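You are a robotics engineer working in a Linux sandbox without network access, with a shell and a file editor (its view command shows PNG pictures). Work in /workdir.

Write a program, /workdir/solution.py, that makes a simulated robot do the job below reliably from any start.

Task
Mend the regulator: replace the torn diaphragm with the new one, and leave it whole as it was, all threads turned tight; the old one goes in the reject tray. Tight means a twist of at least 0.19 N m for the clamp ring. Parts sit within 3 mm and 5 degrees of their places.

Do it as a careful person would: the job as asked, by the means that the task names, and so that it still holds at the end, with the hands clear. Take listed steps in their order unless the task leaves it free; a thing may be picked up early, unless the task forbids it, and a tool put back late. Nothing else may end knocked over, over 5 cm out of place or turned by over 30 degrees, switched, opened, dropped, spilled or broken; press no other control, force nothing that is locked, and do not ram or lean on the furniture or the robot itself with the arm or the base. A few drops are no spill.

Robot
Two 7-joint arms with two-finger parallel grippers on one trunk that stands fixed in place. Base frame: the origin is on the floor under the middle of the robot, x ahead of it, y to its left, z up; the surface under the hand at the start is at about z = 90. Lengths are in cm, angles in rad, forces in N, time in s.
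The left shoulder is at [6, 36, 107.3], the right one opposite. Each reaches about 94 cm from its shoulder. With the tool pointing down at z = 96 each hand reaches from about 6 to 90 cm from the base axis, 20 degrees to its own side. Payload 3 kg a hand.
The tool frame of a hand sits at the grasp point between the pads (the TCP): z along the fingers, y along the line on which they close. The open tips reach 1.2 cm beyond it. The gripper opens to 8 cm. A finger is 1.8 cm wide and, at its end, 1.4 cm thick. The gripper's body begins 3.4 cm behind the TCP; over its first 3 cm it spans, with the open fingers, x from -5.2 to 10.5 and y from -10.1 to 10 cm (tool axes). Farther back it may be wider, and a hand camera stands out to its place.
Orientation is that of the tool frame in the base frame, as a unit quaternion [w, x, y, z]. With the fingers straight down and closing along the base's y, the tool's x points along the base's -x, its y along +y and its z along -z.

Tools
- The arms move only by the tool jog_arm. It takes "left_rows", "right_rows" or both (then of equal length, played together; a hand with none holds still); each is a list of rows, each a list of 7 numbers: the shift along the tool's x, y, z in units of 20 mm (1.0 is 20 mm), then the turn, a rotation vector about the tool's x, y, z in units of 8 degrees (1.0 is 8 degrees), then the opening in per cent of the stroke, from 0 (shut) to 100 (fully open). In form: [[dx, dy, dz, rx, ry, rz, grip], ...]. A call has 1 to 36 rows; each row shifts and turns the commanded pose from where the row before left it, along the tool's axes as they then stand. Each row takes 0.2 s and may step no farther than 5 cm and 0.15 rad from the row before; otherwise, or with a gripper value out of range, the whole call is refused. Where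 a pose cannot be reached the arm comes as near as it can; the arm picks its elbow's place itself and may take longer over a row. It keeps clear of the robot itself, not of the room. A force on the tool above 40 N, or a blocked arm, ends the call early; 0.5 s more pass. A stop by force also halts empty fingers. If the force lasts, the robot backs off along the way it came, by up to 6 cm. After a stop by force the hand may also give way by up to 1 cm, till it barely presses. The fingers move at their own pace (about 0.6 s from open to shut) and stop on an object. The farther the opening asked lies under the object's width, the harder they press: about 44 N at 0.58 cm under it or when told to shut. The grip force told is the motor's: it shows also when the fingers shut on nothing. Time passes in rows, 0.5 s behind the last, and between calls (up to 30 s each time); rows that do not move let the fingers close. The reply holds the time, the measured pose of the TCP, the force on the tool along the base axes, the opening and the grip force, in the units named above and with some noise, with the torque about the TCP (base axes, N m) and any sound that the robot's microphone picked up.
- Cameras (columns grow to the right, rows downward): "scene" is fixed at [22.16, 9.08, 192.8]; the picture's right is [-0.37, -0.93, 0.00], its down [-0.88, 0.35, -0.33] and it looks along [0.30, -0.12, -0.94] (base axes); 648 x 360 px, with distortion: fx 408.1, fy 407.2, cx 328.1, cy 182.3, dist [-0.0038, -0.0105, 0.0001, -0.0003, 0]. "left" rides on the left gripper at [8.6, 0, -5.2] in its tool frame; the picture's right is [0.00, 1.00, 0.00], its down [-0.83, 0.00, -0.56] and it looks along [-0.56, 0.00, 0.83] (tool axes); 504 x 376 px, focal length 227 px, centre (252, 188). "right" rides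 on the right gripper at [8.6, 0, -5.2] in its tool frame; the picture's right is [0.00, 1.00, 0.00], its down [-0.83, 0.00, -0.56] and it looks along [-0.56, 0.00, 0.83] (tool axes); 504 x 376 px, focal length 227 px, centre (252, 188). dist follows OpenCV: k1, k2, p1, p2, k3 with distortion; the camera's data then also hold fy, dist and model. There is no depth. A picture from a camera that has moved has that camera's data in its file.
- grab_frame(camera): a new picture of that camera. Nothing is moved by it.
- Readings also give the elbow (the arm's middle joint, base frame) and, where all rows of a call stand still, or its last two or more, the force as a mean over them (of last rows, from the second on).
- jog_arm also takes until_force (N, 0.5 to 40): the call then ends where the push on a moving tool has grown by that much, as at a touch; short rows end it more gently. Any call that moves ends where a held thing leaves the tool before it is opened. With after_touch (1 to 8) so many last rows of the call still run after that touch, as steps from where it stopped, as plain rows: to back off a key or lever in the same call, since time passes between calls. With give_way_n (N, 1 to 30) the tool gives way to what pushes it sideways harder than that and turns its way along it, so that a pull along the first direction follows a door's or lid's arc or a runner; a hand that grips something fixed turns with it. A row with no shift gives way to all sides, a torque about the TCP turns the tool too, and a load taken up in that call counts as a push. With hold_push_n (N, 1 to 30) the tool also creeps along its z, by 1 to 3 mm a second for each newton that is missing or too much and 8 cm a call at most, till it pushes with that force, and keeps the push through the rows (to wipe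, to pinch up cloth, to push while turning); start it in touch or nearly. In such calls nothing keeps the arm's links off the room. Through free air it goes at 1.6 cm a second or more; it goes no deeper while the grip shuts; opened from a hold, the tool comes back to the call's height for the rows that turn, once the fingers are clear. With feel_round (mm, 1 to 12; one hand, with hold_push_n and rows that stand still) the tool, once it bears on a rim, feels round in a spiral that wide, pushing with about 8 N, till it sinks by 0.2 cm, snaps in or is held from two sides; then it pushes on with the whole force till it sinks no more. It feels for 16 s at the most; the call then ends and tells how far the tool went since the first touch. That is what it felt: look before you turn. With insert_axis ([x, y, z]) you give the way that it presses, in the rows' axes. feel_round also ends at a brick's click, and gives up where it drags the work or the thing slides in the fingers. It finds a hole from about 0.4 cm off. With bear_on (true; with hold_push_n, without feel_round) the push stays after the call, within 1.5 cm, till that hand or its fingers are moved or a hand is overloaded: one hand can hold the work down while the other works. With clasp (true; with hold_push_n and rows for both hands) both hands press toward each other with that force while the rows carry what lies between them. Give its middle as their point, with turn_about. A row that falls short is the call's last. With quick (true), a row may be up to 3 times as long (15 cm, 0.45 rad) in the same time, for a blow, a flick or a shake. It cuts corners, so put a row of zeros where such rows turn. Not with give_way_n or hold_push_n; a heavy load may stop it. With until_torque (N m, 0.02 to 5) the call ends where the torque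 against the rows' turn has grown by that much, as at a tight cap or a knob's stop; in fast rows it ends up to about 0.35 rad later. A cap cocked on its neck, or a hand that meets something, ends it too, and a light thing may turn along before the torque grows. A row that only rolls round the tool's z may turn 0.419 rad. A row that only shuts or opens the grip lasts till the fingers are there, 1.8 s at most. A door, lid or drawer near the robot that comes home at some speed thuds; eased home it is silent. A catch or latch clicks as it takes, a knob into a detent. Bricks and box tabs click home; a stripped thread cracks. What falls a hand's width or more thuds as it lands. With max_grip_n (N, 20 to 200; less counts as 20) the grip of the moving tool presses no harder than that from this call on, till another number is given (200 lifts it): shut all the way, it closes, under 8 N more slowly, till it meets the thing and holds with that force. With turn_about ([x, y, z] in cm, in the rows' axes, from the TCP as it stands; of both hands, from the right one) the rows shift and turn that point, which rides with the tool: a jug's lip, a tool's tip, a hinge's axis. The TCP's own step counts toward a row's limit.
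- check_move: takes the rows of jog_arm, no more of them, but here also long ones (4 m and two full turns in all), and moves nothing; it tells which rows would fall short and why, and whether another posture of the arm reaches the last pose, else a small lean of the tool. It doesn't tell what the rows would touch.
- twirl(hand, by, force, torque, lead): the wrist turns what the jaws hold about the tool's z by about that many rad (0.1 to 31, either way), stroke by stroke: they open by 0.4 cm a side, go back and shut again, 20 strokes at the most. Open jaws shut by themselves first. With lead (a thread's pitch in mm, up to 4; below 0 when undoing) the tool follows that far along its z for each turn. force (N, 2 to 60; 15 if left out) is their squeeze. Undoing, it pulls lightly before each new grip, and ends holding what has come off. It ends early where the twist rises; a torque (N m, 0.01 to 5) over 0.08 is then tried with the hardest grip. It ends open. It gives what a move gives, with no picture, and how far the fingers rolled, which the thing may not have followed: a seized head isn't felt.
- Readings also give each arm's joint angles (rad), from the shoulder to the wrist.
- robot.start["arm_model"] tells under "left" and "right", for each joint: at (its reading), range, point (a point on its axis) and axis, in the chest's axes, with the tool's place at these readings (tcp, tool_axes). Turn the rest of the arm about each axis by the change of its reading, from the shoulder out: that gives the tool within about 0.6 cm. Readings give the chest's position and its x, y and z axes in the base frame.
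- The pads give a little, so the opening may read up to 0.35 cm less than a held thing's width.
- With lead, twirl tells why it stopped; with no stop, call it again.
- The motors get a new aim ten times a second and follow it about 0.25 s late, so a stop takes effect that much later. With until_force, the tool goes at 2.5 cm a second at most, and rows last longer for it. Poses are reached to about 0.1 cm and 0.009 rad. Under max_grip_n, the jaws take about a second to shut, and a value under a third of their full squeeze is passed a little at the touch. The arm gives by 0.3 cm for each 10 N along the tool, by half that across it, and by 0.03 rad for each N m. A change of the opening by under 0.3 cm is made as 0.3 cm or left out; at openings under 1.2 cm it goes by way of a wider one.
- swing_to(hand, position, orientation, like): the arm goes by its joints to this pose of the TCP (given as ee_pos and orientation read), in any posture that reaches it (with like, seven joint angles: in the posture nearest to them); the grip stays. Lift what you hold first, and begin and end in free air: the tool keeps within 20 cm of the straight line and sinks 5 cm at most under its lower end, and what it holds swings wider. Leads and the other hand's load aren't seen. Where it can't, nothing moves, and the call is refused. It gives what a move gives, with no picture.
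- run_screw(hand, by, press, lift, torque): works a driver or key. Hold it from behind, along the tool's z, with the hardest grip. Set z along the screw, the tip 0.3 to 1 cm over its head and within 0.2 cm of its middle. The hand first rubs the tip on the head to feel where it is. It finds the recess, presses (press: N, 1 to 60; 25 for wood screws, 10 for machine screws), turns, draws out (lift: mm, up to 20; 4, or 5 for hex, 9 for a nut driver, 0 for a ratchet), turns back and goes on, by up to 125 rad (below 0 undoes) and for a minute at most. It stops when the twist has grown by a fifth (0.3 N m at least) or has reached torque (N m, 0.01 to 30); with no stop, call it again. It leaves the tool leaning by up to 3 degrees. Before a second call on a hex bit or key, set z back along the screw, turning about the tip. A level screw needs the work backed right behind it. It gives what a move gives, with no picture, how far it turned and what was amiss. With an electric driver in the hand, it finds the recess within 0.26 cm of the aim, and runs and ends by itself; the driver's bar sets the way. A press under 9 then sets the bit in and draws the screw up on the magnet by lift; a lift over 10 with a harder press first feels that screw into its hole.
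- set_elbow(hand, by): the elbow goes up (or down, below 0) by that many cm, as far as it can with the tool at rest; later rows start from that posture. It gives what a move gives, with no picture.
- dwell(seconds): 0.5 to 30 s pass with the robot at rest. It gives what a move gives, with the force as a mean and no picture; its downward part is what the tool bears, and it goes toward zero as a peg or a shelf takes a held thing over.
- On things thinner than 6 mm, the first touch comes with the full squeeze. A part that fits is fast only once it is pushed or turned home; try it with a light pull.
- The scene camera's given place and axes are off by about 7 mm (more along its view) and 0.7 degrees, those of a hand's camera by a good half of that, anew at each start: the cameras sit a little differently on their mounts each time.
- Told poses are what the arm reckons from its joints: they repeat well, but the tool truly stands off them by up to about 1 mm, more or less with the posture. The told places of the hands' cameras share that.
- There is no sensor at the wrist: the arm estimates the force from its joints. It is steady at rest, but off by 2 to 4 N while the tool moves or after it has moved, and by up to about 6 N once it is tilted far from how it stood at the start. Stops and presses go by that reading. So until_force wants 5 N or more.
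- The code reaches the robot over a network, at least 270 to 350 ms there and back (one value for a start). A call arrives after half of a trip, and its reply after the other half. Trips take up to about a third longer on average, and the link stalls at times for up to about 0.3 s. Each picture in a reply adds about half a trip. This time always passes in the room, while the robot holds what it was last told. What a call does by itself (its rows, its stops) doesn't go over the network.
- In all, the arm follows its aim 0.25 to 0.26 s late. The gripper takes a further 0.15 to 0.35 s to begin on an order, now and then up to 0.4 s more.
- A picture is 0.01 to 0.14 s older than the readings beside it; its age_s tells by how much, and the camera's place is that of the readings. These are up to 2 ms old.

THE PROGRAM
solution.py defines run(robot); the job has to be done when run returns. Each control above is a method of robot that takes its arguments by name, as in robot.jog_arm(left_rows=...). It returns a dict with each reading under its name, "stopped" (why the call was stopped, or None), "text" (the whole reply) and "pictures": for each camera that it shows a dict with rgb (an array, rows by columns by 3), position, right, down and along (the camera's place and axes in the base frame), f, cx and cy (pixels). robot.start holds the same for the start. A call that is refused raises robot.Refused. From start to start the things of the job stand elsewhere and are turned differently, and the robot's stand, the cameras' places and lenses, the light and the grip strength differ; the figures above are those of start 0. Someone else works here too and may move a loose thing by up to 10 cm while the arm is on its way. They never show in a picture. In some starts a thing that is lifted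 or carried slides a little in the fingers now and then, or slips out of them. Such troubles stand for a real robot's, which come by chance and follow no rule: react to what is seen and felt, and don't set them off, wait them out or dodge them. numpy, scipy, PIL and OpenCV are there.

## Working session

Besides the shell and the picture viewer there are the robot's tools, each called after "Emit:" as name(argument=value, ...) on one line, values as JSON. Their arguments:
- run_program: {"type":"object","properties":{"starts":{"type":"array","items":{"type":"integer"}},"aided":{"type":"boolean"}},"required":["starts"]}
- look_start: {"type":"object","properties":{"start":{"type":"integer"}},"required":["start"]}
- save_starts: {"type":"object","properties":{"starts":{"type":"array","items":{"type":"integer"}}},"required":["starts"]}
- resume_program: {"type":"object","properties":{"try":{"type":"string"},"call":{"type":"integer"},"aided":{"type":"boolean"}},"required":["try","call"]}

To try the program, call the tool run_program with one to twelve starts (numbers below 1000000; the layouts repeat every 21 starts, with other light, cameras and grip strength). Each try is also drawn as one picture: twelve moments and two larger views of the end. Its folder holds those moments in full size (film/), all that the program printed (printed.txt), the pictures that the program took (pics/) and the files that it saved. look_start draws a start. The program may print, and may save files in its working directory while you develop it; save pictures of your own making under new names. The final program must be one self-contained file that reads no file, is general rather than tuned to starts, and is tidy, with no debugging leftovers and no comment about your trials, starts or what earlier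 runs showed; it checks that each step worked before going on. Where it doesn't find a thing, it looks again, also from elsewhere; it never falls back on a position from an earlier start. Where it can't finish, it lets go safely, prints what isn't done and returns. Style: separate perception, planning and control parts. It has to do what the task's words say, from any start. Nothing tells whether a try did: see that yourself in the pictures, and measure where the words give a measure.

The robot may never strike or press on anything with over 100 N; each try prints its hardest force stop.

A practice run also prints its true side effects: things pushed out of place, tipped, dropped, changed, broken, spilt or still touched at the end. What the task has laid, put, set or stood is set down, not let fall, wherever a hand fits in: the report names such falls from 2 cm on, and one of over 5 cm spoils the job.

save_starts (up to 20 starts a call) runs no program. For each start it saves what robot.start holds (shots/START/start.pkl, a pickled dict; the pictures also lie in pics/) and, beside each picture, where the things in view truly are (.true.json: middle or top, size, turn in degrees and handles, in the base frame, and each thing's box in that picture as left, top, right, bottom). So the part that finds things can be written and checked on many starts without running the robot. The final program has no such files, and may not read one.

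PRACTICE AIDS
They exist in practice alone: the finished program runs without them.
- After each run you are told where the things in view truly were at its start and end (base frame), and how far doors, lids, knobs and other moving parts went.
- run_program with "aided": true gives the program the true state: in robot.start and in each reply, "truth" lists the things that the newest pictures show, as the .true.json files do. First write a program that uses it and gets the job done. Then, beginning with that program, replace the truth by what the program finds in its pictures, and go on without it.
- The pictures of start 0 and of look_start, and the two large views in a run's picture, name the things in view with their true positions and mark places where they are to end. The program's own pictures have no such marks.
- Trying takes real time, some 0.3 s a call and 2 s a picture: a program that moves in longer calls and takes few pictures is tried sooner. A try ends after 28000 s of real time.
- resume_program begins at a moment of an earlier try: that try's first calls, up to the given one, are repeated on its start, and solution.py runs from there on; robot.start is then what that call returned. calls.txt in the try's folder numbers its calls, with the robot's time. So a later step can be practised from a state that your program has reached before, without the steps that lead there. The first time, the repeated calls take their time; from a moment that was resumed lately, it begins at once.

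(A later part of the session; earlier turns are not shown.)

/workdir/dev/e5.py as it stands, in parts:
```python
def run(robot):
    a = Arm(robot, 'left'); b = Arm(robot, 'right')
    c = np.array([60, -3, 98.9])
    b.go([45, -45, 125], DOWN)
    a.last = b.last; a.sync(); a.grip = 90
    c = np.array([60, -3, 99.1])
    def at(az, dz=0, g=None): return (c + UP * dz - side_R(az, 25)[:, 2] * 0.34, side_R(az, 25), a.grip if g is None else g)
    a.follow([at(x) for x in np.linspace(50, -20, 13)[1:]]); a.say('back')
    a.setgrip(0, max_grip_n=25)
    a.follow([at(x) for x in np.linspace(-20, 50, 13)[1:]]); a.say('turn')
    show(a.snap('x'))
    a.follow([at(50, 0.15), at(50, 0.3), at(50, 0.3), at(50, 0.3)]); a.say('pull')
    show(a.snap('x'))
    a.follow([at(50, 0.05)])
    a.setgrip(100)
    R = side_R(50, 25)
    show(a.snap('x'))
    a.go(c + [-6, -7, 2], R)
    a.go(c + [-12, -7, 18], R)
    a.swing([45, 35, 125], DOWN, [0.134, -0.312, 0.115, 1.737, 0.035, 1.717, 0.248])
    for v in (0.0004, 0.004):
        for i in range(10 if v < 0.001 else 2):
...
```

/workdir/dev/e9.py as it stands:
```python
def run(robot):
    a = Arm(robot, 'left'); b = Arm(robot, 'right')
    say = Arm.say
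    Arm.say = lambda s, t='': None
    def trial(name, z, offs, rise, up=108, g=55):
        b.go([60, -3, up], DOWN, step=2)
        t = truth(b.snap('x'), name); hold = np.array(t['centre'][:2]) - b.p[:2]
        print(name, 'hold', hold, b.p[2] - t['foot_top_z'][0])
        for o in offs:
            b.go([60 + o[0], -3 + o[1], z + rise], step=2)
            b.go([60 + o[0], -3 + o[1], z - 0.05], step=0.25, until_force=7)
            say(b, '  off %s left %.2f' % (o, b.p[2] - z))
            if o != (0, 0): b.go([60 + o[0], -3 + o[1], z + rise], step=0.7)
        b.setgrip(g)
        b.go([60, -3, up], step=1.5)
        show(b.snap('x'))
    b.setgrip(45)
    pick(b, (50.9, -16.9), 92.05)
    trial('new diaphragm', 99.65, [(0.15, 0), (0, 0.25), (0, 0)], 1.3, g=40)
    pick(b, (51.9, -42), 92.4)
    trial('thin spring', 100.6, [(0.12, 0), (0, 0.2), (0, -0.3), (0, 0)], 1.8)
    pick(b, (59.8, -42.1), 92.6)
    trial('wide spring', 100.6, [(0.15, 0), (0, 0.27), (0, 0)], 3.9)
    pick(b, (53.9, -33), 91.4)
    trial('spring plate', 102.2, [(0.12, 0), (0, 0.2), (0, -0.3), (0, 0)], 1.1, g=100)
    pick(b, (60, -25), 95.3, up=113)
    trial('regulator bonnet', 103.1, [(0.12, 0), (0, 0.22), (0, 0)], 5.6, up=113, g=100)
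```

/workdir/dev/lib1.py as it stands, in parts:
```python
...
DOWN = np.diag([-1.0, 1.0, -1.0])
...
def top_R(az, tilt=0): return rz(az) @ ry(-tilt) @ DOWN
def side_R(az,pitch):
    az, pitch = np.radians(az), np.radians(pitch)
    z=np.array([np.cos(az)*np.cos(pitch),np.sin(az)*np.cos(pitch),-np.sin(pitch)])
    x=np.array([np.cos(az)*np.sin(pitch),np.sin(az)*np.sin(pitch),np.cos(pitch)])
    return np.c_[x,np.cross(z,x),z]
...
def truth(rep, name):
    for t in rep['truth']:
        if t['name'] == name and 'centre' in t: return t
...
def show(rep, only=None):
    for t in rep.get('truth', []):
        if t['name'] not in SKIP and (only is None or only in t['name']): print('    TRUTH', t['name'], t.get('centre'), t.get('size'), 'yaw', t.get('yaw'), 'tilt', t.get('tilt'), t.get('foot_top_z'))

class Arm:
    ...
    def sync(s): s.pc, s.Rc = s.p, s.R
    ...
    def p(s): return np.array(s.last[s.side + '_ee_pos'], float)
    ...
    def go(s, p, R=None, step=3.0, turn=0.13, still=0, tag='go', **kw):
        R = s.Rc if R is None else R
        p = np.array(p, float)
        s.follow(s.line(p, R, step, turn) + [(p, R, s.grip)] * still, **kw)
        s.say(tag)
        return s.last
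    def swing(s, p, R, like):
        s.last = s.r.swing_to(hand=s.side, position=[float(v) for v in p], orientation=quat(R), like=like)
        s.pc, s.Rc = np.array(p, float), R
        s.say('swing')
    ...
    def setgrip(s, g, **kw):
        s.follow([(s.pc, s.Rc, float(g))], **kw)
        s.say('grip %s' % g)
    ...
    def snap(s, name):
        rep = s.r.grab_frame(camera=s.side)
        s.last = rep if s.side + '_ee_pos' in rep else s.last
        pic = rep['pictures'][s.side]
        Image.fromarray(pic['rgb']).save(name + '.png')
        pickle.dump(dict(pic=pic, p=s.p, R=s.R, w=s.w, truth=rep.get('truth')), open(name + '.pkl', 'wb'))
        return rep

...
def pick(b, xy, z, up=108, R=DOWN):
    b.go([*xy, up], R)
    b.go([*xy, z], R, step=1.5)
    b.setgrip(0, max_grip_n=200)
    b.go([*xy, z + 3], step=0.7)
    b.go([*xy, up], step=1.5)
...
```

Emit:
resume_program(try="011_start0", call=355, aided=true)

```text
start 0: the program crashed; ended at 907 s after 47 calls; force stops 0; side effects: none; picture: runs/012_start0/film.png
truly, at the start (base frame, cm): new diaphragm middle [50.9, -16.9, 90.9], turned 58.0 degrees; regulator bonnet middle [60.0, -3.0, 102.0], turned -90.0 degrees; clamp ring middle [60.0, -3.0, 98.4], turned -90.0 degrees; reject tray top [53.0, 22.0, 90.4], turned -90.0 degrees; height gauge slider middle [95.1, 30.0, 112.7], slid to 0.0 (shut 0.0, open 12.9); leaflet middle [81.6, -27.4, 103.3], turned -97.0 degrees; reject tray middle [53.0, 22.0, 91.5], turned -90.0 degrees; cylinder piston middle [71.0, 34.0, 91.5], turned -90.0 degrees; brass test block middle [70.0, 45.0, 91.8], turned -110.0 degrees
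truly, at the end (base frame, cm): new diaphragm middle [60.0, -3.0, 98.5], turned 63.0 degrees; thin spring middle [59.9, -3.0, 99.8], turned -90.0 degrees; wide spring middle [60.8, -52.5, 91.4], turned 36.0 degrees; spring plate middle [53.8, -33.0, 91.0], turned -89.0 degrees; regulator bonnet middle [60.0, -25.0, 94.1], turned -97.0 degrees; clamp ring middle [60.0, -25.0, 90.7], turned -49.0 degrees; torn diaphragm middle [48.0, -10.0, 90.9], turned 0.0 degrees; reject tray top [53.0, 22.0, 90.4], turned -90.0 degrees; reject tray middle [53.0, 22.0, 91.5], turned -90.0 degrees; leaflet middle [81.6, -27.4, 103.3], turned -97.0 degrees; cylinder piston middle [71.0, 34.0, 91.5], turned -90.0 degrees; brass test block middle [70.0, 45.0, 91.8], turned -110.0 degrees
truly, parts that move: height gauge slider slides from 0 (shut) to 129 (open) mm: 0 at the start, 0 to 0 on the way, 0 at the end; first cupboard right door turns from 0 (shut) to 100 (open) degrees: 0 at the start, 0 to 0 on the way, 0 at the end
1 -0. ] F [-0.3 -1.2  0.7] T [0.13 0.14 0.2 ] w 0.78 gf 44.0  
    TRUTH new diaphragm [60.0, -3.0, 98.5] [4.4, 4.4, 1.9] yaw 63.0 tilt 0 [97.6, 99.5]
    TRUTH regulator bonnet [60.0, -25.0, 94.1] [4.5, 4.5, 8.3] yaw -97.0 tilt 0 [90.0, 98.3]
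    TRUTH clamp ring [60.0, -25.0, 90.7] [6.0, 6.0, 1.5] yaw -49.0 tilt 0 [90.0, 91.5]
    TRUTH torn diaphragm [48.0, -10.0, 90.9] [4.4, 4.4, 1.9] yaw 0.0 tilt 0 [90.0, 91.9]
thin spring hold [-0.07  0.04] 2.4000000000000057
  off (0.12, 0) left 0.04 r t 872.0 p [ 60.13  -3.01 100.64] e [ 0.01 -0.01  0.09] er [-0.1 -0.1  0. ] F [-0.7 -1.4  2. ] T [-0.12 -0.19  0.31] w 1.52 gf 43.9  
  off (0, 0.2) left 1.20 r t 876.4 p [ 60.04  -2.84 101.8 ] e [0. 0. 0.] er [0. 0. 0.] F [-1.  -1.5  0.1] T [-0.06  0.    0.21] w 1.52 gf 44.1 stopped in row 5 (right hand): the force on the tool changed by as much as was asked; the commanded pose now lies on the row's line, as far along as the tool got 
  off (0, -0.3) left 1.33 r t 880.4 p [ 59.93  -3.28 101.93] e [0. 0. 0.] er [0. 0. 0.] F [-0.9 -0.2  0. ] T [ 0.03 -0.06  0.23] w 1.52 gf 44.3 stopped in row 6 (right hand): the force on the tool changed by as much as was asked; the commanded pose now lies on the row's line, as far along as the tool got 
  off (0, 0) left 0.06 r t 885.0 p [ 60.03  -3.02 100.66] e [ 0.03 -0.02  0.11] er [0. 0. 0.] F [-2.1 -1.8  1.6] T [-0.1   0.    0.19] w 1.52 gf 43.9  
    TRUTH new diaphragm [60.0, -3.0, 98.5] [4.4, 4.4, 1.9] yaw 63.0 tilt 0 [97.6, 99.5]
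    TRUTH thin spring [59.9, -3.0, 99.8] [1.5, 1.5, 3.1] yaw -90.0 tilt 0 [98.3, 101.4]
    TRUTH regulator bonnet [60.0, -25.0, 94.1] [4.5, 4.5, 8.3] yaw -97.0 tilt 0 [90.0, 98.3]
    TRUTH clamp ring [60.0, -25.0, 90.7] [6.0, 6.0, 1.5] yaw -49.0 tilt 0 [90.0, 91.5]
    TRUTH torn diaphragm [48.0, -10.0, 90.9] [4.4, 4.4, 1.9] yaw 0.0 tilt 0 [90.0, 91.9]
Traceback (most recent call last):
  File "solution.py", line 140, in run
    trial('wide spring', 100.6, [(0.15, 0), (0, 0.27), (0, 0)], 3.9)
    ~~~~~^^^^^^^^^^^^^^^^^^^^^^^^^^^^^^^^^^^^^^^^^^^^^^^^^^^^^^^^^^^
  File "solution.py", line 124, in trial
    t = truth(b.snap('x'), name); hold = np.array(t['centre'][:2]) - b.p[:2]
                                                  ~^^^^^^^^^^
TypeError: 'NoneType' object is not subscriptable
```

```bash
cd /workdir; cut -c1-170 runs/012_start0/printed.txt | grep -vE "TRUTH (torn|.* \[(5[0-4]|59.8, -42|60.0, -2[45]))"
```

```text
new diaphragm hold [ 0.07 -0.06] 2.009999999999991
  off (0.15, 0) left 0.61 r t 837.5 p [ 60.14  -2.97 100.26] e [0. 0. 0.] er [0. 0. 0.] F [-3.6 -0.8 -0.5] T [ 0.11 -0.28  0.19] w 0.7 gf 43.9 stopped in row 6 (right han
  off (0, 0.25) left 0.72 r t 841.7 p [ 59.98  -2.72 100.37] e [0. 0. 0.] er [0. 0. 0.] F [-1.3 -0.8 -0.5] T [0.14 0.09 0.25] w 0.78 gf 44.0 stopped in row 6 (right hand)
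  off (0, 0) left 0.03 r t 845.9 p [59.98 -2.99 99.68] e [-0.02  0.01  0.08] er [-0.1 -0.1 -0. ] F [-0.3 -1.2  0.7] T [0.13 0.14 0.2 ] w 0.78 gf 44.0  
    TRUTH new diaphragm [60.0, -3.0, 98.5] [4.4, 4.4, 1.9] yaw 63.0 tilt 0 [97.6, 99.5]
thin spring hold [-0.07  0.04] 2.4000000000000057
  off (0.12, 0) left 0.04 r t 872.0 p [ 60.13  -3.01 100.64] e [ 0.01 -0.01  0.09] er [-0.1 -0.1  0. ] F [-0.7 -1.4  2. ] T [-0.12 -0.19  0.31] w 1.52 gf 43.9  
  off (0, 0.2) left 1.20 r t 876.4 p [ 60.04  -2.84 101.8 ] e [0. 0. 0.] er [0. 0. 0.] F [-1.  -1.5  0.1] T [-0.06  0.    0.21] w 1.52 gf 44.1 stopped in row 5 (right han
  off (0, -0.3) left 1.33 r t 880.4 p [ 59.93  -3.28 101.93] e [0. 0. 0.] er [0. 0. 0.] F [-0.9 -0.2  0. ] T [ 0.03 -0.06  0.23] w 1.52 gf 44.3 stopped in row 6 (right ha
  off (0, 0) left 0.06 r t 885.0 p [ 60.03  -3.02 100.66] e [ 0.03 -0.02  0.11] er [0. 0. 0.] F [-2.1 -1.8  1.6] T [-0.1   0.    0.19] w 1.52 gf 43.9  
    TRUTH new diaphragm [60.0, -3.0, 98.5] [4.4, 4.4, 1.9] yaw 63.0 tilt 0 [97.6, 99.5]
    TRUTH thin spring [59.9, -3.0, 99.8] [1.5, 1.5, 3.1] yaw -90.0 tilt 0 [98.3, 101.4]
Traceback (most recent call last):
  File "solution.py", line 140, in run
    trial('wide spring', 100.6, [(0.15, 0), (0, 0.27), (0, 0)], 3.9)
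    ~~~~~^^^^^^^^^^^^^^^^^^^^^^^^^^^^^^^^^^^^^^^^^^^^^^^^^^^^^^^^^^^
  File "solution.py", line 124, in trial
    t = truth(b.snap('x'), name); hold = np.array(t['centre'][:2]) - b.p[:2]
                                                  ~^^^^^^^^^^
TypeError: 'NoneType' object is not subscriptable
```

```bash
cd /workdir; tail -9 runs/012_start0/calls.txt; cat > dev/e10.py <<'EOF'
def run(robot):
    b = Arm(robot, 'right')
    b.pc, b.Rc, b.grip = np.array([60, -3, 108.]), DOWN, 55
    xy = (59.8, -42.1)
    b.go([*xy, 108], DOWN)
    b.go([*xy, 92.6], step=1.5)
    b.setgrip(0, max_grip_n=200)
    show(b.snap('w0'), 'wide')
    for i, z in enumerate((93.5, 95.6, 98, 101, 104, 108)):
        b.go([*xy, z], step=0.7 if z < 96 else 1.5)
        show(b.snap('w%d' % (i + 1)), 'wide')
    for y in (-35, -25, -15, -3):
        b.go([60, y, 108], step=2)
        show(b.snap('x'), 'wide')
EOF
cat dev/lib1.py dev/e10.py > solution.py
```

```text
394 888.3 s jog_arm
395 888.6 s grab_frame
396 893.3 s jog_arm
397 896.4 s jog_arm
398 897.9 s jog_arm
399 900.5 s jog_arm
400 901.8 s jog_arm
401 906.6 s jog_arm
402 907.0 s grab_frame
```

Emit:
resume_program(try="012_start0", call=395, aided=true)

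```text
start 0: the program ran to its end; ended at 921 s after 24 calls; force stops 0; side effects: reg outer is still touched; picture: runs/013_start0/film.png
truly, at the start (base frame, cm): new diaphragm middle [50.9, -16.9, 90.9], turned 58.0 degrees; regulator bonnet middle [60.0, -3.0, 102.0], turned -90.0 degrees; clamp ring middle [60.0, -3.0, 98.4], turned -90.0 degrees; reject tray top [53.0, 22.0, 90.4], turned -90.0 degrees; height gauge slider middle [95.1, 30.0, 112.7], slid to 0.0 (shut 0.0, open 12.9); leaflet middle [81.6, -27.4, 103.3], turned -97.0 degrees; reject tray middle [53.0, 22.0, 91.5], turned -90.0 degrees; cylinder piston middle [71.0, 34.0, 91.5], turned -90.0 degrees; brass test block middle [70.0, 45.0, 91.8], turned -110.0 degrees
truly, at the end (base frame, cm): new diaphragm middle [60.0, -3.0, 98.5], turned 63.0 degrees; thin spring middle [59.9, -3.0, 99.8], turned -90.0 degrees; wide spring middle [59.9, -3.0, 106.2], turned -90.0 degrees; spring plate middle [53.8, -33.0, 91.0], turned -89.0 degrees; regulator bonnet middle [60.0, -25.0, 94.1], turned -97.0 degrees; clamp ring middle [60.0, -25.0, 90.7], turned -49.0 degrees; torn diaphragm middle [48.0, -10.0, 90.9], turned 0.0 degrees; reject tray top [53.0, 22.0, 90.4], turned -90.0 degrees; reject tray middle [53.0, 22.0, 91.5], turned -90.0 degrees; leaflet middle [81.6, -27.4, 103.3], turned -97.0 degrees; cylinder piston middle [71.0, 34.0, 91.5], turned -90.0 degrees; brass test block middle [70.0, 45.0, 91.8], turned -110.0 degrees
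truly, parts that move: height gauge slider slides from 0 (shut) to 129 (open) mm: 0 at the start, 0 to 0 on the way, 0 at the end; first cupboard right door turns from 0 (shut) to 100 (open) degrees: 0 at the start, 0 to 0 on the way, 0 at the end
 0 r t 897.7 p [ 59.9  -42.1   92.61] e [ 0.1  -0.    0.01] er [-0.1  0.   0. ] F [-0.5  0.3  1.1] T [-0.15 -0.08  0.19] w 2.7 gf 43.3  
    TRUTH wide spring [59.8, -42.1, 91.7] [2.7, 2.7, 3.4] yaw -90.0 tilt 0 [90.0, 93.4]
go r t 899.6 p [ 59.86 -42.09  93.46] e [ 0.06  0.01 -0.04] er [-0.1  0.   0.1] F [-1.3 -1.8 -0.4] T [ 0.07 -0.28  0.14] w 2.63 gf 43.8  
    TRUTH wide spring [59.8, -42.1, 91.7] [2.7, 2.7, 3.4] yaw -90.0 tilt 0 [90.0, 93.4]
go r t 901.9 p [ 59.85 -42.09  95.57] e [ 0.05  0.01 -0.03] er [-0.1  0.1  0. ] F [ 0.5  0.3 -0.6] T [-0.09 -0.03 -0.05] w 2.63 gf 43.8  
    TRUTH wide spring [59.7, -42.1, 93.8] [2.7, 2.7, 3.4] yaw -90.0 tilt 0 [92.1, 95.5]
go r t 903.8 p [ 59.87 -42.11  98.03] e [ 0.07 -0.01  0.03] er [-0.1  0.   0. ] F [-0.2 -0.3  0.3] T [ 0.06 -0.11  0.04] w 2.63 gf 43.9  
    TRUTH wide spring [59.8, -42.1, 96.2] [2.7, 2.7, 3.4] yaw -90.0 tilt 0 [94.5, 97.9]
go r t 905.9 p [ 59.84 -42.14 101.01] e [ 0.04 -0.04  0.01] er [-0.1  0.   0.1] F [-1.6  0.5  0.3] T [-0.21 -0.19  0.1 ] w 2.63 gf 43.8  
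    TRUTH wide spring [59.7, -42.1, 99.2] [2.7, 2.7, 3.4] yaw -90.0 tilt 0 [97.5, 100.9]
go r t 908.0 p [ 59.82 -42.11 103.92] e [ 0.02 -0.01 -0.08] er [-0.1  0.   0. ] F [ 0.3  1.9 -1.1] T [-0.36  0.1   0.19] w 2.63 gf 44.3  
    TRUTH wide spring [59.7, -42.1, 102.2] [2.7, 2.7, 3.4] yaw -90.0 tilt 0 [100.5, 103.9]
go r t 910.0 p [ 59.85 -42.15 108.01] e [ 0.05 -0.05  0.01] er [-0.1  0.   0. ] F [-0.5 -0.8 -1.2] T [ 0.02 -0.15  0.04] w 2.63 gf 43.9  
    TRUTH wide spring [59.8, -42.1, 106.2] [2.7, 2.7, 3.4] yaw -90.0 tilt 0 [104.5, 107.9]
go r t 912.3 p [ 60.04 -35.04 107.95] e [ 0.04 -0.04 -0.05] er [-0.1  0.   0. ] F [-0.5 -1.5  1.3] T [0.03 0.05 0.15] w 2.63 gf 44.3  
    TRUTH wide spring [59.9, -35.0, 106.2] [2.7, 2.7, 3.4] yaw -90.0 tilt 0 [104.5, 107.9]
go r t 914.8 p [ 60.1  -24.97 107.95] e [ 0.1   0.03 -0.05] er [-0.1  0.   0. ] F [-0.6 -1.  -0.7] T [-0.06  0.01  0.04] w 2.63 gf 43.0  
    TRUTH wide spring [59.9, -25.0, 106.2] [2.7, 2.7, 3.4] yaw -90.0 tilt 0 [104.5, 107.9]
go r t 917.3 p [ 60.02 -14.98 107.94] e [ 0.02  0.02 -0.06] er [-0.1  0.   0. ] F [-0.9 -0.5  1.3] T [-0.06 -0.19  0.14] w 2.63 gf 43.3  
    TRUTH wide spring [59.9, -15.0, 106.2] [2.7, 2.7, 3.4] yaw -90.0 tilt 0 [104.5, 107.9]
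go r t 920.0 p [ 59.99  -2.99 108.02] e [-0.01  0.01  0.02] er [-0.1  0.   0. ] F [-0.4 -0.5 -0.8] T [ 0.07 -0.08  0.16] w 2.63 gf 44.6  
    TRUTH wide spring [59.9, -3.0, 106.2] [2.7, 2.7, 3.4] yaw -90.0 tilt 0 [104.5, 107.9]
```

```bash
cd /workdir; python3 - <<'EOF'
from PIL import Image
fs='w0 w1 w2 w3 w4 w5'.split()
W=Image.new('RGB',(300*6,300))
for i,f in enumerate(fs):
    W.paste(Image.open(f'runs/013_start0/{f}.png').rotate(180).crop((177,30,327,180)).resize((300,300),Image.BICUBIC),(i*300,0))
W.save('/tmp/m.png')
EOF
```

```text
(no output)
```

View /tmp/m.png

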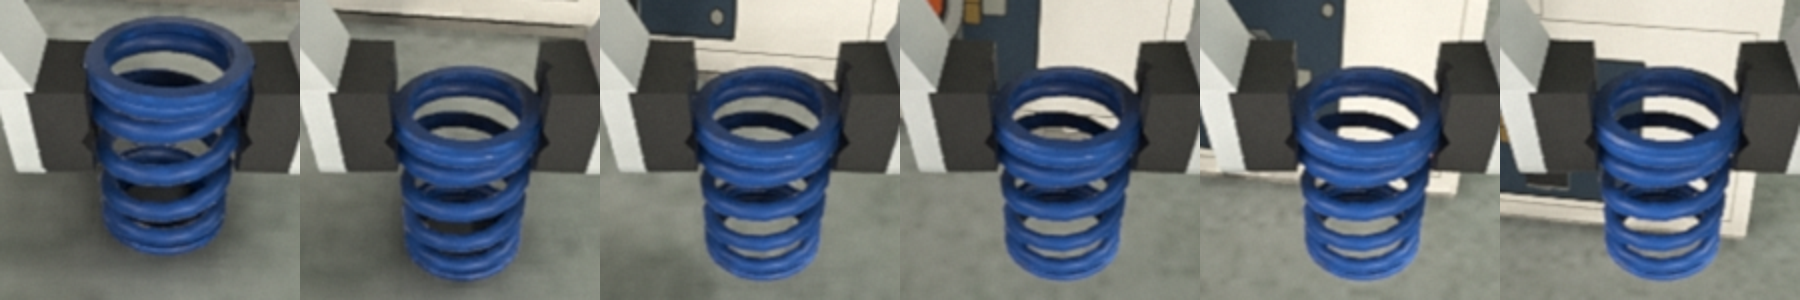

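```bash
cd /workdir; cat > dev/e11.py <<'EOF'
def run(robot):
    b = Arm(robot, 'right')
    b.pc, b.Rc, b.grip = np.array([60, -3, 108.]), DOWN, 55
    Arm.say = lambda s, t='': None
    xy = np.array((59.8, -42.1))
    b.go([*xy, 108], DOWN)
    for az in (0, 7, 15):
      for z in (92.6, 91.8):
        for force in (200, 20):
          for rep in range(2):
            b.go([*xy, z], top_R(az), step=1.5)
            b.setgrip(0, max_grip_n=force)
            w0 = b.w; z0 = b.p[2]
            b.go([*xy, z + 2], step=0.5, still=8)
            t = truth(b.snap('x'), 'wide spring')
            slid = b.p[2] - t['foot_top_z'][0] - (z0 - 90)
            print('az', az, 'z', z, 'f', force, 'slid %.2f' % slid, 'w', w0, b.w, 'tilt', t['tilt'], 'yaw', t['yaw'], 'off', np.array(t['centre'][:2]) - b.p[:2], b.last['stopped'])
            b.go([*xy, z + max(slid, 0) + 0.03], step=0.4)
            b.setgrip(50)
            xy = np.array(t['centre'][:2])
EOF
cat dev/lib1.py dev/e11.py > solution.py
```

```text
(no output)
```

Emit:
resume_program(try="012_start0", call=395, aided=true)

```text
start 0: the program ran to its end; ended at 1137 s after 145 calls; force stops 0; side effects: none; picture: runs/014_start0/film.png
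truly, at the start (base frame, cm): new diaphragm middle [50.9, -16.9, 90.9], turned 58.0 degrees; regulator bonnet middle [60.0, -3.0, 102.0], turned -90.0 degrees; clamp ring middle [60.0, -3.0, 98.4], turned -90.0 degrees; reject tray top [53.0, 22.0, 90.4], turned -90.0 degrees; height gauge slider middle [95.1, 30.0, 112.7], slid to 0.0 (shut 0.0, open 12.9); leaflet middle [81.6, -27.4, 103.3], turned -97.0 degrees; reject tray middle [53.0, 22.0, 91.5], turned -90.0 degrees; cylinder piston middle [71.0, 34.0, 91.5], turned -90.0 degrees; brass test block middle [70.0, 45.0, 91.8], turned -110.0 degrees
truly, at the end (base frame, cm): new diaphragm middle [60.0, -3.0, 98.5], turned 63.0 degrees; thin spring middle [59.9, -3.0, 99.8], turned -90.0 degrees; wide spring middle [59.9, -42.2, 91.7], turned -91.0 degrees; spring plate middle [53.8, -33.0, 91.0], turned -89.0 degrees; regulator bonnet middle [60.0, -25.0, 94.1], turned -97.0 degrees; clamp ring middle [60.0, -25.0, 90.7], turned -49.0 degrees; torn diaphragm middle [48.0, -10.0, 90.9], turned 0.0 degrees; reject tray top [53.0, 22.0, 90.4], turned -90.0 degrees; leaflet middle [81.6, -27.4, 103.3], turned -97.0 degrees; reject tray middle [53.0, 22.0, 91.5], turned -90.0 degrees; cylinder piston middle [71.0, 34.0, 91.5], turned -90.0 degrees; brass test block middle [70.0, 45.0, 91.8], turned -110.0 degrees
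truly, parts that move: height gauge slider slides from 0 (shut) to 129 (open) mm: 0 at the start, 0 to 0 on the way, 0 at the end
az 0 z 92.6 f 200 slid -0.02 w 2.7 2.7 tilt 0 yaw -90.0 off [-0.17  0.03] None
az 0 z 92.6 f 200 slid 0.02 w 2.7 2.7 tilt 0 yaw -90.0 off [0.01 0.03] None
az 0 z 92.6 f 20 slid -0.02 w 2.7 2.7 tilt 0 yaw -90.0 off [-0.05  0.03] None
az 0 z 92.6 f 20 slid -0.04 w 2.7 2.7 tilt 0 yaw -90.0 off [-0.04  0.03] None
az 0 z 91.8 f 200 slid -0.01 w 2.7 2.7 tilt 0 yaw -90.0 off [-0.08  0.04] None
az 0 z 91.8 f 200 slid -0.04 w 2.7 2.7 tilt 0 yaw -90.0 off [-0.04  0.05] None
az 0 z 91.8 f 20 slid -0.05 w 2.7 2.7 tilt 0 yaw -90.0 off [-0.09  0.02] None
az 0 z 91.8 f 20 slid 0.02 w 2.7 2.7 tilt 0 yaw -90.0 off [-0.1   0.01] None
az 7 z 92.6 f 200 slid 0.01 w 2.74 2.74 tilt 0 yaw -90.0 off [-0.07 -0.03] None
az 7 z 92.6 f 200 slid 0.02 w 2.74 2.74 tilt 0 yaw -90.0 off [-0.03  0.01] None
az 7 z 92.6 f 20 slid 0.01 w 2.74 2.74 tilt 0 yaw -90.0 off [-0.04  0.05] None
az 7 z 92.6 f 20 slid -0.01 w 2.74 2.74 tilt 0 yaw -89.0 off [-0.07  0.03] None
az 7 z 91.8 f 200 slid 0.00 w 2.74 2.74 tilt 0 yaw -89.0 off [ 0.07 -0.02] None
az 7 z 91.8 f 200 slid -0.01 w 2.74 2.74 tilt 0 yaw -88.0 off [0.   0.02] None
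az 7 z 91.8 f 20 slid 0.04 w 2.74 2.74 tilt 0 yaw -88.0 off [-0.04  0.01] None
az 7 z 91.8 f 20 slid 0.01 w 2.74 2.74 tilt 0 yaw -88.0 off [-0.04  0.04] None
az 15 z 92.6 f 200 slid 0.03 w 2.74 2.74 tilt 0 yaw -88.0 off [-0.04  0.02] None
az 15 z 92.6 f 200 slid 0.05 w 2.74 2.74 tilt 1 yaw -88.0 off [-0.04  0.04] None
az 15 z 92.6 f 20 slid 0.04 w 2.74 2.74 tilt 0 yaw -89.0 off [-0.05  0.01] None
az 15 z 92.6 f 20 slid 0.07 w 2.74 2.74 tilt 0 yaw -90.0 off [-0.01  0.01] None
az 15 z 91.8 f 200 slid -0.01 w 2.74 2.74 tilt 0 yaw -90.0 off [ 0.03 -0.01] None
az 15 z 91.8 f 200 slid -0.02 w 2.74 2.74 tilt 1 yaw -90.0 off [-0.06 -0.01] None
az 15 z 91.8 f 20 slid -0.03 w 2.74 2.74 tilt 0 yaw -91.0 off [-0.19  0.01] None
az 15 z 91.8 f 20 slid 0.03 w 2.74 2.74 tilt 0 yaw -91.0 off [-0.07  0.02] None
```

```bash
cd /workdir; tail -1 runs/014_start0/calls.txt; python3 - <<'EOF'
s=open('dev/e9.py').read()
i=s.index("    b.setgrip(45)"); j=s.index("    pick(b, (53.9, -33)")
s=s[:i]+'''    pick(b, (59.9, -42.2), 91.9, R=top_R(7))
    trial('wide spring', 99.9, [(0.12, 0), (0, 0.22), (0, 0)], 3.9)
'''+s[j:]
s+='''
    b.go([45, -45, 125], DOWN)
    a.last = b.last; a.sync()
    c = np.array([60, -3, 99.2])
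    R = side_R(20, 25)
    a.go([45, 15, 125.], DOWN)
    a.swing(c + [-8, -3, 15], R, [0.44,0.4,0.41,1.96,-1.57,1.06,-0.94])
    a.go(c + [-8, -3, 1], R)
    a.go(c - R[:, 2] * 0.34, R, step=1.0)
    show(a.snap('x'))
'''
open('dev/e9.py','w').write(s)
EOF
cat dev/lib1.py dev/e9.py > solution.py
```

```text
540 1136.7 s jog_arm
```

Emit:
resume_program(try="014_start0", call=540, aided=true)

```text
start 0: the program ran to its end; ended at 1277 s after 63 calls; force stops 0; side effects: none; picture: runs/015_start0/film.png
truly, at the start (base frame, cm): new diaphragm middle [50.9, -16.9, 90.9], turned 58.0 degrees; regulator bonnet middle [60.0, -3.0, 102.0], turned -90.0 degrees; clamp ring middle [60.0, -3.0, 98.4], turned -90.0 degrees; reject tray top [53.0, 22.0, 90.4], turned -90.0 degrees; height gauge slider middle [95.1, 30.0, 112.7], slid to 0.0 (shut 0.0, open 12.9); leaflet middle [81.6, -27.4, 103.3], turned -97.0 degrees; reject tray middle [53.0, 22.0, 91.5], turned -90.0 degrees; cylinder piston middle [71.0, 34.0, 91.5], turned -90.0 degrees; brass test block middle [70.0, 45.0, 91.8], turned -110.0 degrees
truly, at the end (base frame, cm): spring plate middle [53.9, -33.3, 91.0], turned -90.0 degrees; regulator bonnet middle [60.1, -3.0, 102.0], turned -96.0 degrees; clamp ring middle [60.0, -3.0, 98.9], turned -39.0 degrees; torn diaphragm middle [48.0, -10.0, 90.9], turned 0.0 degrees; reject tray top [53.0, 22.0, 90.4], turned -90.0 degrees; reject tray middle [53.0, 22.0, 91.5], turned -90.0 degrees; leaflet middle [81.6, -27.4, 103.3], turned -97.0 degrees; cylinder piston middle [71.0, 34.0, 91.5], turned -90.0 degrees
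truly, parts that move: height gauge slider slides from 0 (shut) to 129 (open) mm: 0 at the start, 0 to 0 on the way, 0 at the end; first cupboard right door turns from 0 (shut) to 100 (open) degrees: 0 at the start, 0 to 0 on the way, 0 at the end
ft 0.40 r t 1210.9 p [ 60.    -3.02 102.6 ] e [0. 0. 0.] er [0. 0. 0.] F [ 1.3 -0.7  1.5] T [ 0.01 -0.04  0.13] w 0.0 gf 32.5 stopped in row 5 (right hand): the force on the tool changed by as much as was asked; the commanded pose now lies on the row's line, as far along as the tool got 
    TRUTH new diaphragm [60.0, -3.0, 98.5] [4.4, 4.4, 1.9] yaw 63.0 tilt 0 [97.6, 99.5]
    TRUTH thin spring [60.0, -3.0, 99.8] [1.5, 1.5, 3.1] yaw -90.0 tilt 0 [98.2, 101.4]
    TRUTH wide spring [60.0, -3.0, 99.7] [2.7, 2.7, 3.4] yaw -97.0 tilt 0 [98.0, 101.4]
    TRUTH spring plate [53.9, -33.2, 91.0] [2.7, 2.7, 2.0] yaw -90.0 tilt 29 [89.5, 92.6]
    TRUTH regulator bonnet [60.0, -25.0, 94.1] [4.5, 4.5, 8.3] yaw -97.0 tilt 0 [90.0, 98.3]
    TRUTH clamp ring [60.0, -25.0, 90.7] [6.0, 6.0, 1.5] yaw -49.0 tilt 0 [90.0, 91.5]
    TRUTH torn diaphragm [48.0, -10.0, 90.9] [4.4, 4.4, 1.9] yaw 0.0 tilt 0 [90.0, 91.9]
regulator bonnet hold [0.06 0.02] 5.25
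  off (0.12, 0) left 0.00 r t 1237.8 p [ 60.13  -3.   103.1 ] e [0.01 0.   0.05] er [-0.  -0.1 -0.3] F [-0.6 -1.7  1. ] T [ 0.13 -0.06  0.12] w 3.7 gf 43.6  
  off (0, 0.22) left -0.03 r t 1247.0 p [ 60.03  -2.94 103.07] e [ 0.03 -0.16  0.02] er [-0.1 -0.  -0.3] F [-1.3 -4.  -0.6] T [-0.07  0.09  0.12] w 3.7 gf 43.4  
  off (0, 0) left -0.06 r t 1256.1 p [ 60.06  -3.   103.04] e [ 0.06  0.   -0.01] er [-0.  -0.1 -0.3] F [-0.9 -1.   0.5] T [ 0.06 -0.06  0.24] w 3.7 gf 43.6  
    TRUTH new diaphragm [60.0, -3.0, 98.5] [4.4, 4.4, 1.9] yaw 63.0 tilt 0 [97.6, 99.5]
    TRUTH thin spring [60.0, -3.0, 99.8] [1.5, 1.5, 3.1] yaw -90.0 tilt 0 [98.2, 101.4]
    TRUTH wide spring [60.1, -2.9, 99.7] [2.7, 2.7, 3.4] yaw -97.0 tilt 0 [98.0, 101.4]
    TRUTH spring plate [53.9, -33.3, 91.0] [2.7, 2.7, 2.0] yaw -90.0 tilt 29 [89.5, 92.6]
    TRUTH regulator bonnet [60.1, -3.0, 102.0] [4.5, 4.5, 8.3] yaw -96.0 tilt 0 [97.8, 106.1]
    TRUTH clamp ring [60.0, -3.0, 98.9] [6.0, 6.0, 1.5] yaw -39.0 tilt 0 [98.1, 99.6]
    TRUTH torn diaphragm [48.0, -10.0, 90.9] [4.4, 4.4, 1.9] yaw 0.0 tilt 0 [90.0, 91.9]
    TRUTH wide spring [60.1, -2.9, 99.7] [2.7, 2.7, 3.4] yaw -97.0 tilt 0 [98.0, 101.4]
    TRUTH spring plate [53.9, -33.3, 91.0] [2.7, 2.7, 2.0] yaw -90.0 tilt 29 [89.5, 92.6]
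    TRUTH regulator bonnet [60.1, -3.0, 102.0] [4.5, 4.5, 8.3] yaw -96.0 tilt 0 [97.8, 106.1]
    TRUTH clamp ring [60.0, -3.0, 98.9] [6.0, 6.0, 1.5] yaw -39.0 tilt 0 [98.1, 99.6]
    TRUTH torn diaphragm [48.0, -10.0, 90.9] [4.4, 4.4, 1.9] yaw 0.0 tilt 0 [90.0, 91.9]
```

```bash
cd /workdir; cut -c1-150 runs/015_start0/printed.txt | grep -vE "TRUTH (torn|.* \[(5[0-4]|59.8, -42|60.0, -2[45]))"; tail -1 runs/015_start0/calls.txt
```

```text
wide spring hold [ 0.18 -0.04] 1.980000000000004
  off (0.12, 0) left 0.18 r t 1158.7 p [ 60.02  -3.06 100.08] e [-0.1  -0.06  0.23] er [0.3 0.2 0.2] F [-0.3 -0.5  2.4] T [-0.04  0.06  0.13] w 2.74 g
  off (0, 0.22) left 0.25 r t 1165.9 p [ 59.89  -2.78 100.15] e [-0.11  0.    0.3 ] er [0.2 0.2 0.2] F [-1.6 -1.6  2.7] T [0.   0.02 0.18] w 2.74 gf 4
  off (0, 0) left 0.15 r t 1173.0 p [ 59.91  -2.99 100.05] e [-0.09  0.01  0.2 ] er [0.3 0.2 0.2] F [-1.1 -0.9 -0.2] T [-0.05 -0.05  0.21] w 2.74 gf 4
    TRUTH new diaphragm [60.0, -3.0, 98.5] [4.4, 4.4, 1.9] yaw 63.0 tilt 0 [97.6, 99.5]
    TRUTH thin spring [60.0, -3.0, 99.8] [1.5, 1.5, 3.1] yaw -90.0 tilt 0 [98.2, 101.4]
    TRUTH wide spring [60.0, -3.0, 99.7] [2.7, 2.7, 3.4] yaw -97.0 tilt 0 [98.0, 101.4]
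spring plate hold [ -6.11 -30.23] 18.549999999999997
  off (0.12, 0) left 0.40 r t 1198.0 p [ 60.14  -2.95 102.6 ] e [0.02 0.05 0.45] er [ 0.  -0.3  0.1] F [-2.  -4.   5.9] T [ 0.18 -0.11  0.22] w 0.0 gf
  off (0, 0.2) left 0.39 r t 1202.4 p [ 60.03  -2.82 102.59] e [0. 0. 0.] er [0. 0. 0.] F [-0.5 -0.5  1.5] T [-0.08 -0.19  0.26] w 0.0 gf 32.6 stopped
  off (0, -0.3) left 0.41 r t 1206.7 p [ 59.95  -3.26 102.61] e [0. 0. 0.] er [0. 0. 0.] F [-1.8 -0.6  0.5] T [-0.06 -0.27  0.25] w 0.0 gf 32.4 stoppe
  off (0, 0) left 0.40 r t 1210.9 p [ 60.    -3.02 102.6 ] e [0. 0. 0.] er [0. 0. 0.] F [ 1.3 -0.7  1.5] T [ 0.01 -0.04  0.13] w 0.0 gf 32.5 stopped i
    TRUTH new diaphragm [60.0, -3.0, 98.5] [4.4, 4.4, 1.9] yaw 63.0 tilt 0 [97.6, 99.5]
    TRUTH thin spring [60.0, -3.0, 99.8] [1.5, 1.5, 3.1] yaw -90.0 tilt 0 [98.2, 101.4]
    TRUTH wide spring [60.0, -3.0, 99.7] [2.7, 2.7, 3.4] yaw -97.0 tilt 0 [98.0, 101.4]
regulator bonnet hold [0.06 0.02] 5.25
  off (0.12, 0) left 0.00 r t 1237.8 p [ 60.13  -3.   103.1 ] e [0.01 0.   0.05] er [-0.  -0.1 -0.3] F [-0.6 -1.7  1. ] T [ 0.13 -0.06  0.12] w 3.7 gf
  off (0, 0.22) left -0.03 r t 1247.0 p [ 60.03  -2.94 103.07] e [ 0.03 -0.16  0.02] er [-0.1 -0.  -0.3] F [-1.3 -4.  -0.6] T [-0.07  0.09  0.12] w 3.
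  off (0, 0) left -0.06 r t 1256.1 p [ 60.06  -3.   103.04] e [ 0.06  0.   -0.01] er [-0.  -0.1 -0.3] F [-0.9 -1.   0.5] T [ 0.06 -0.06  0.24] w 3.7 g
    TRUTH new diaphragm [60.0, -3.0, 98.5] [4.4, 4.4, 1.9] yaw 63.0 tilt 0 [97.6, 99.5]
    TRUTH thin spring [60.0, -3.0, 99.8] [1.5, 1.5, 3.1] yaw -90.0 tilt 0 [98.2, 101.4]
    TRUTH wide spring [60.1, -2.9, 99.7] [2.7, 2.7, 3.4] yaw -97.0 tilt 0 [98.0, 101.4]
    TRUTH regulator bonnet [60.1, -3.0, 102.0] [4.5, 4.5, 8.3] yaw -96.0 tilt 0 [97.8, 106.1]
    TRUTH clamp ring [60.0, -3.0, 98.9] [6.0, 6.0, 1.5] yaw -39.0 tilt 0 [98.1, 99.6]
    TRUTH wide spring [60.1, -2.9, 99.7] [2.7, 2.7, 3.4] yaw -97.0 tilt 0 [98.0, 101.4]
    TRUTH regulator bonnet [60.1, -3.0, 102.0] [4.5, 4.5, 8.3] yaw -96.0 tilt 0 [97.8, 106.1]
    TRUTH clamp ring [60.0, -3.0, 98.9] [6.0, 6.0, 1.5] yaw -39.0 tilt 0 [98.1, 99.6]
603 1276.4 s grab_frame
```

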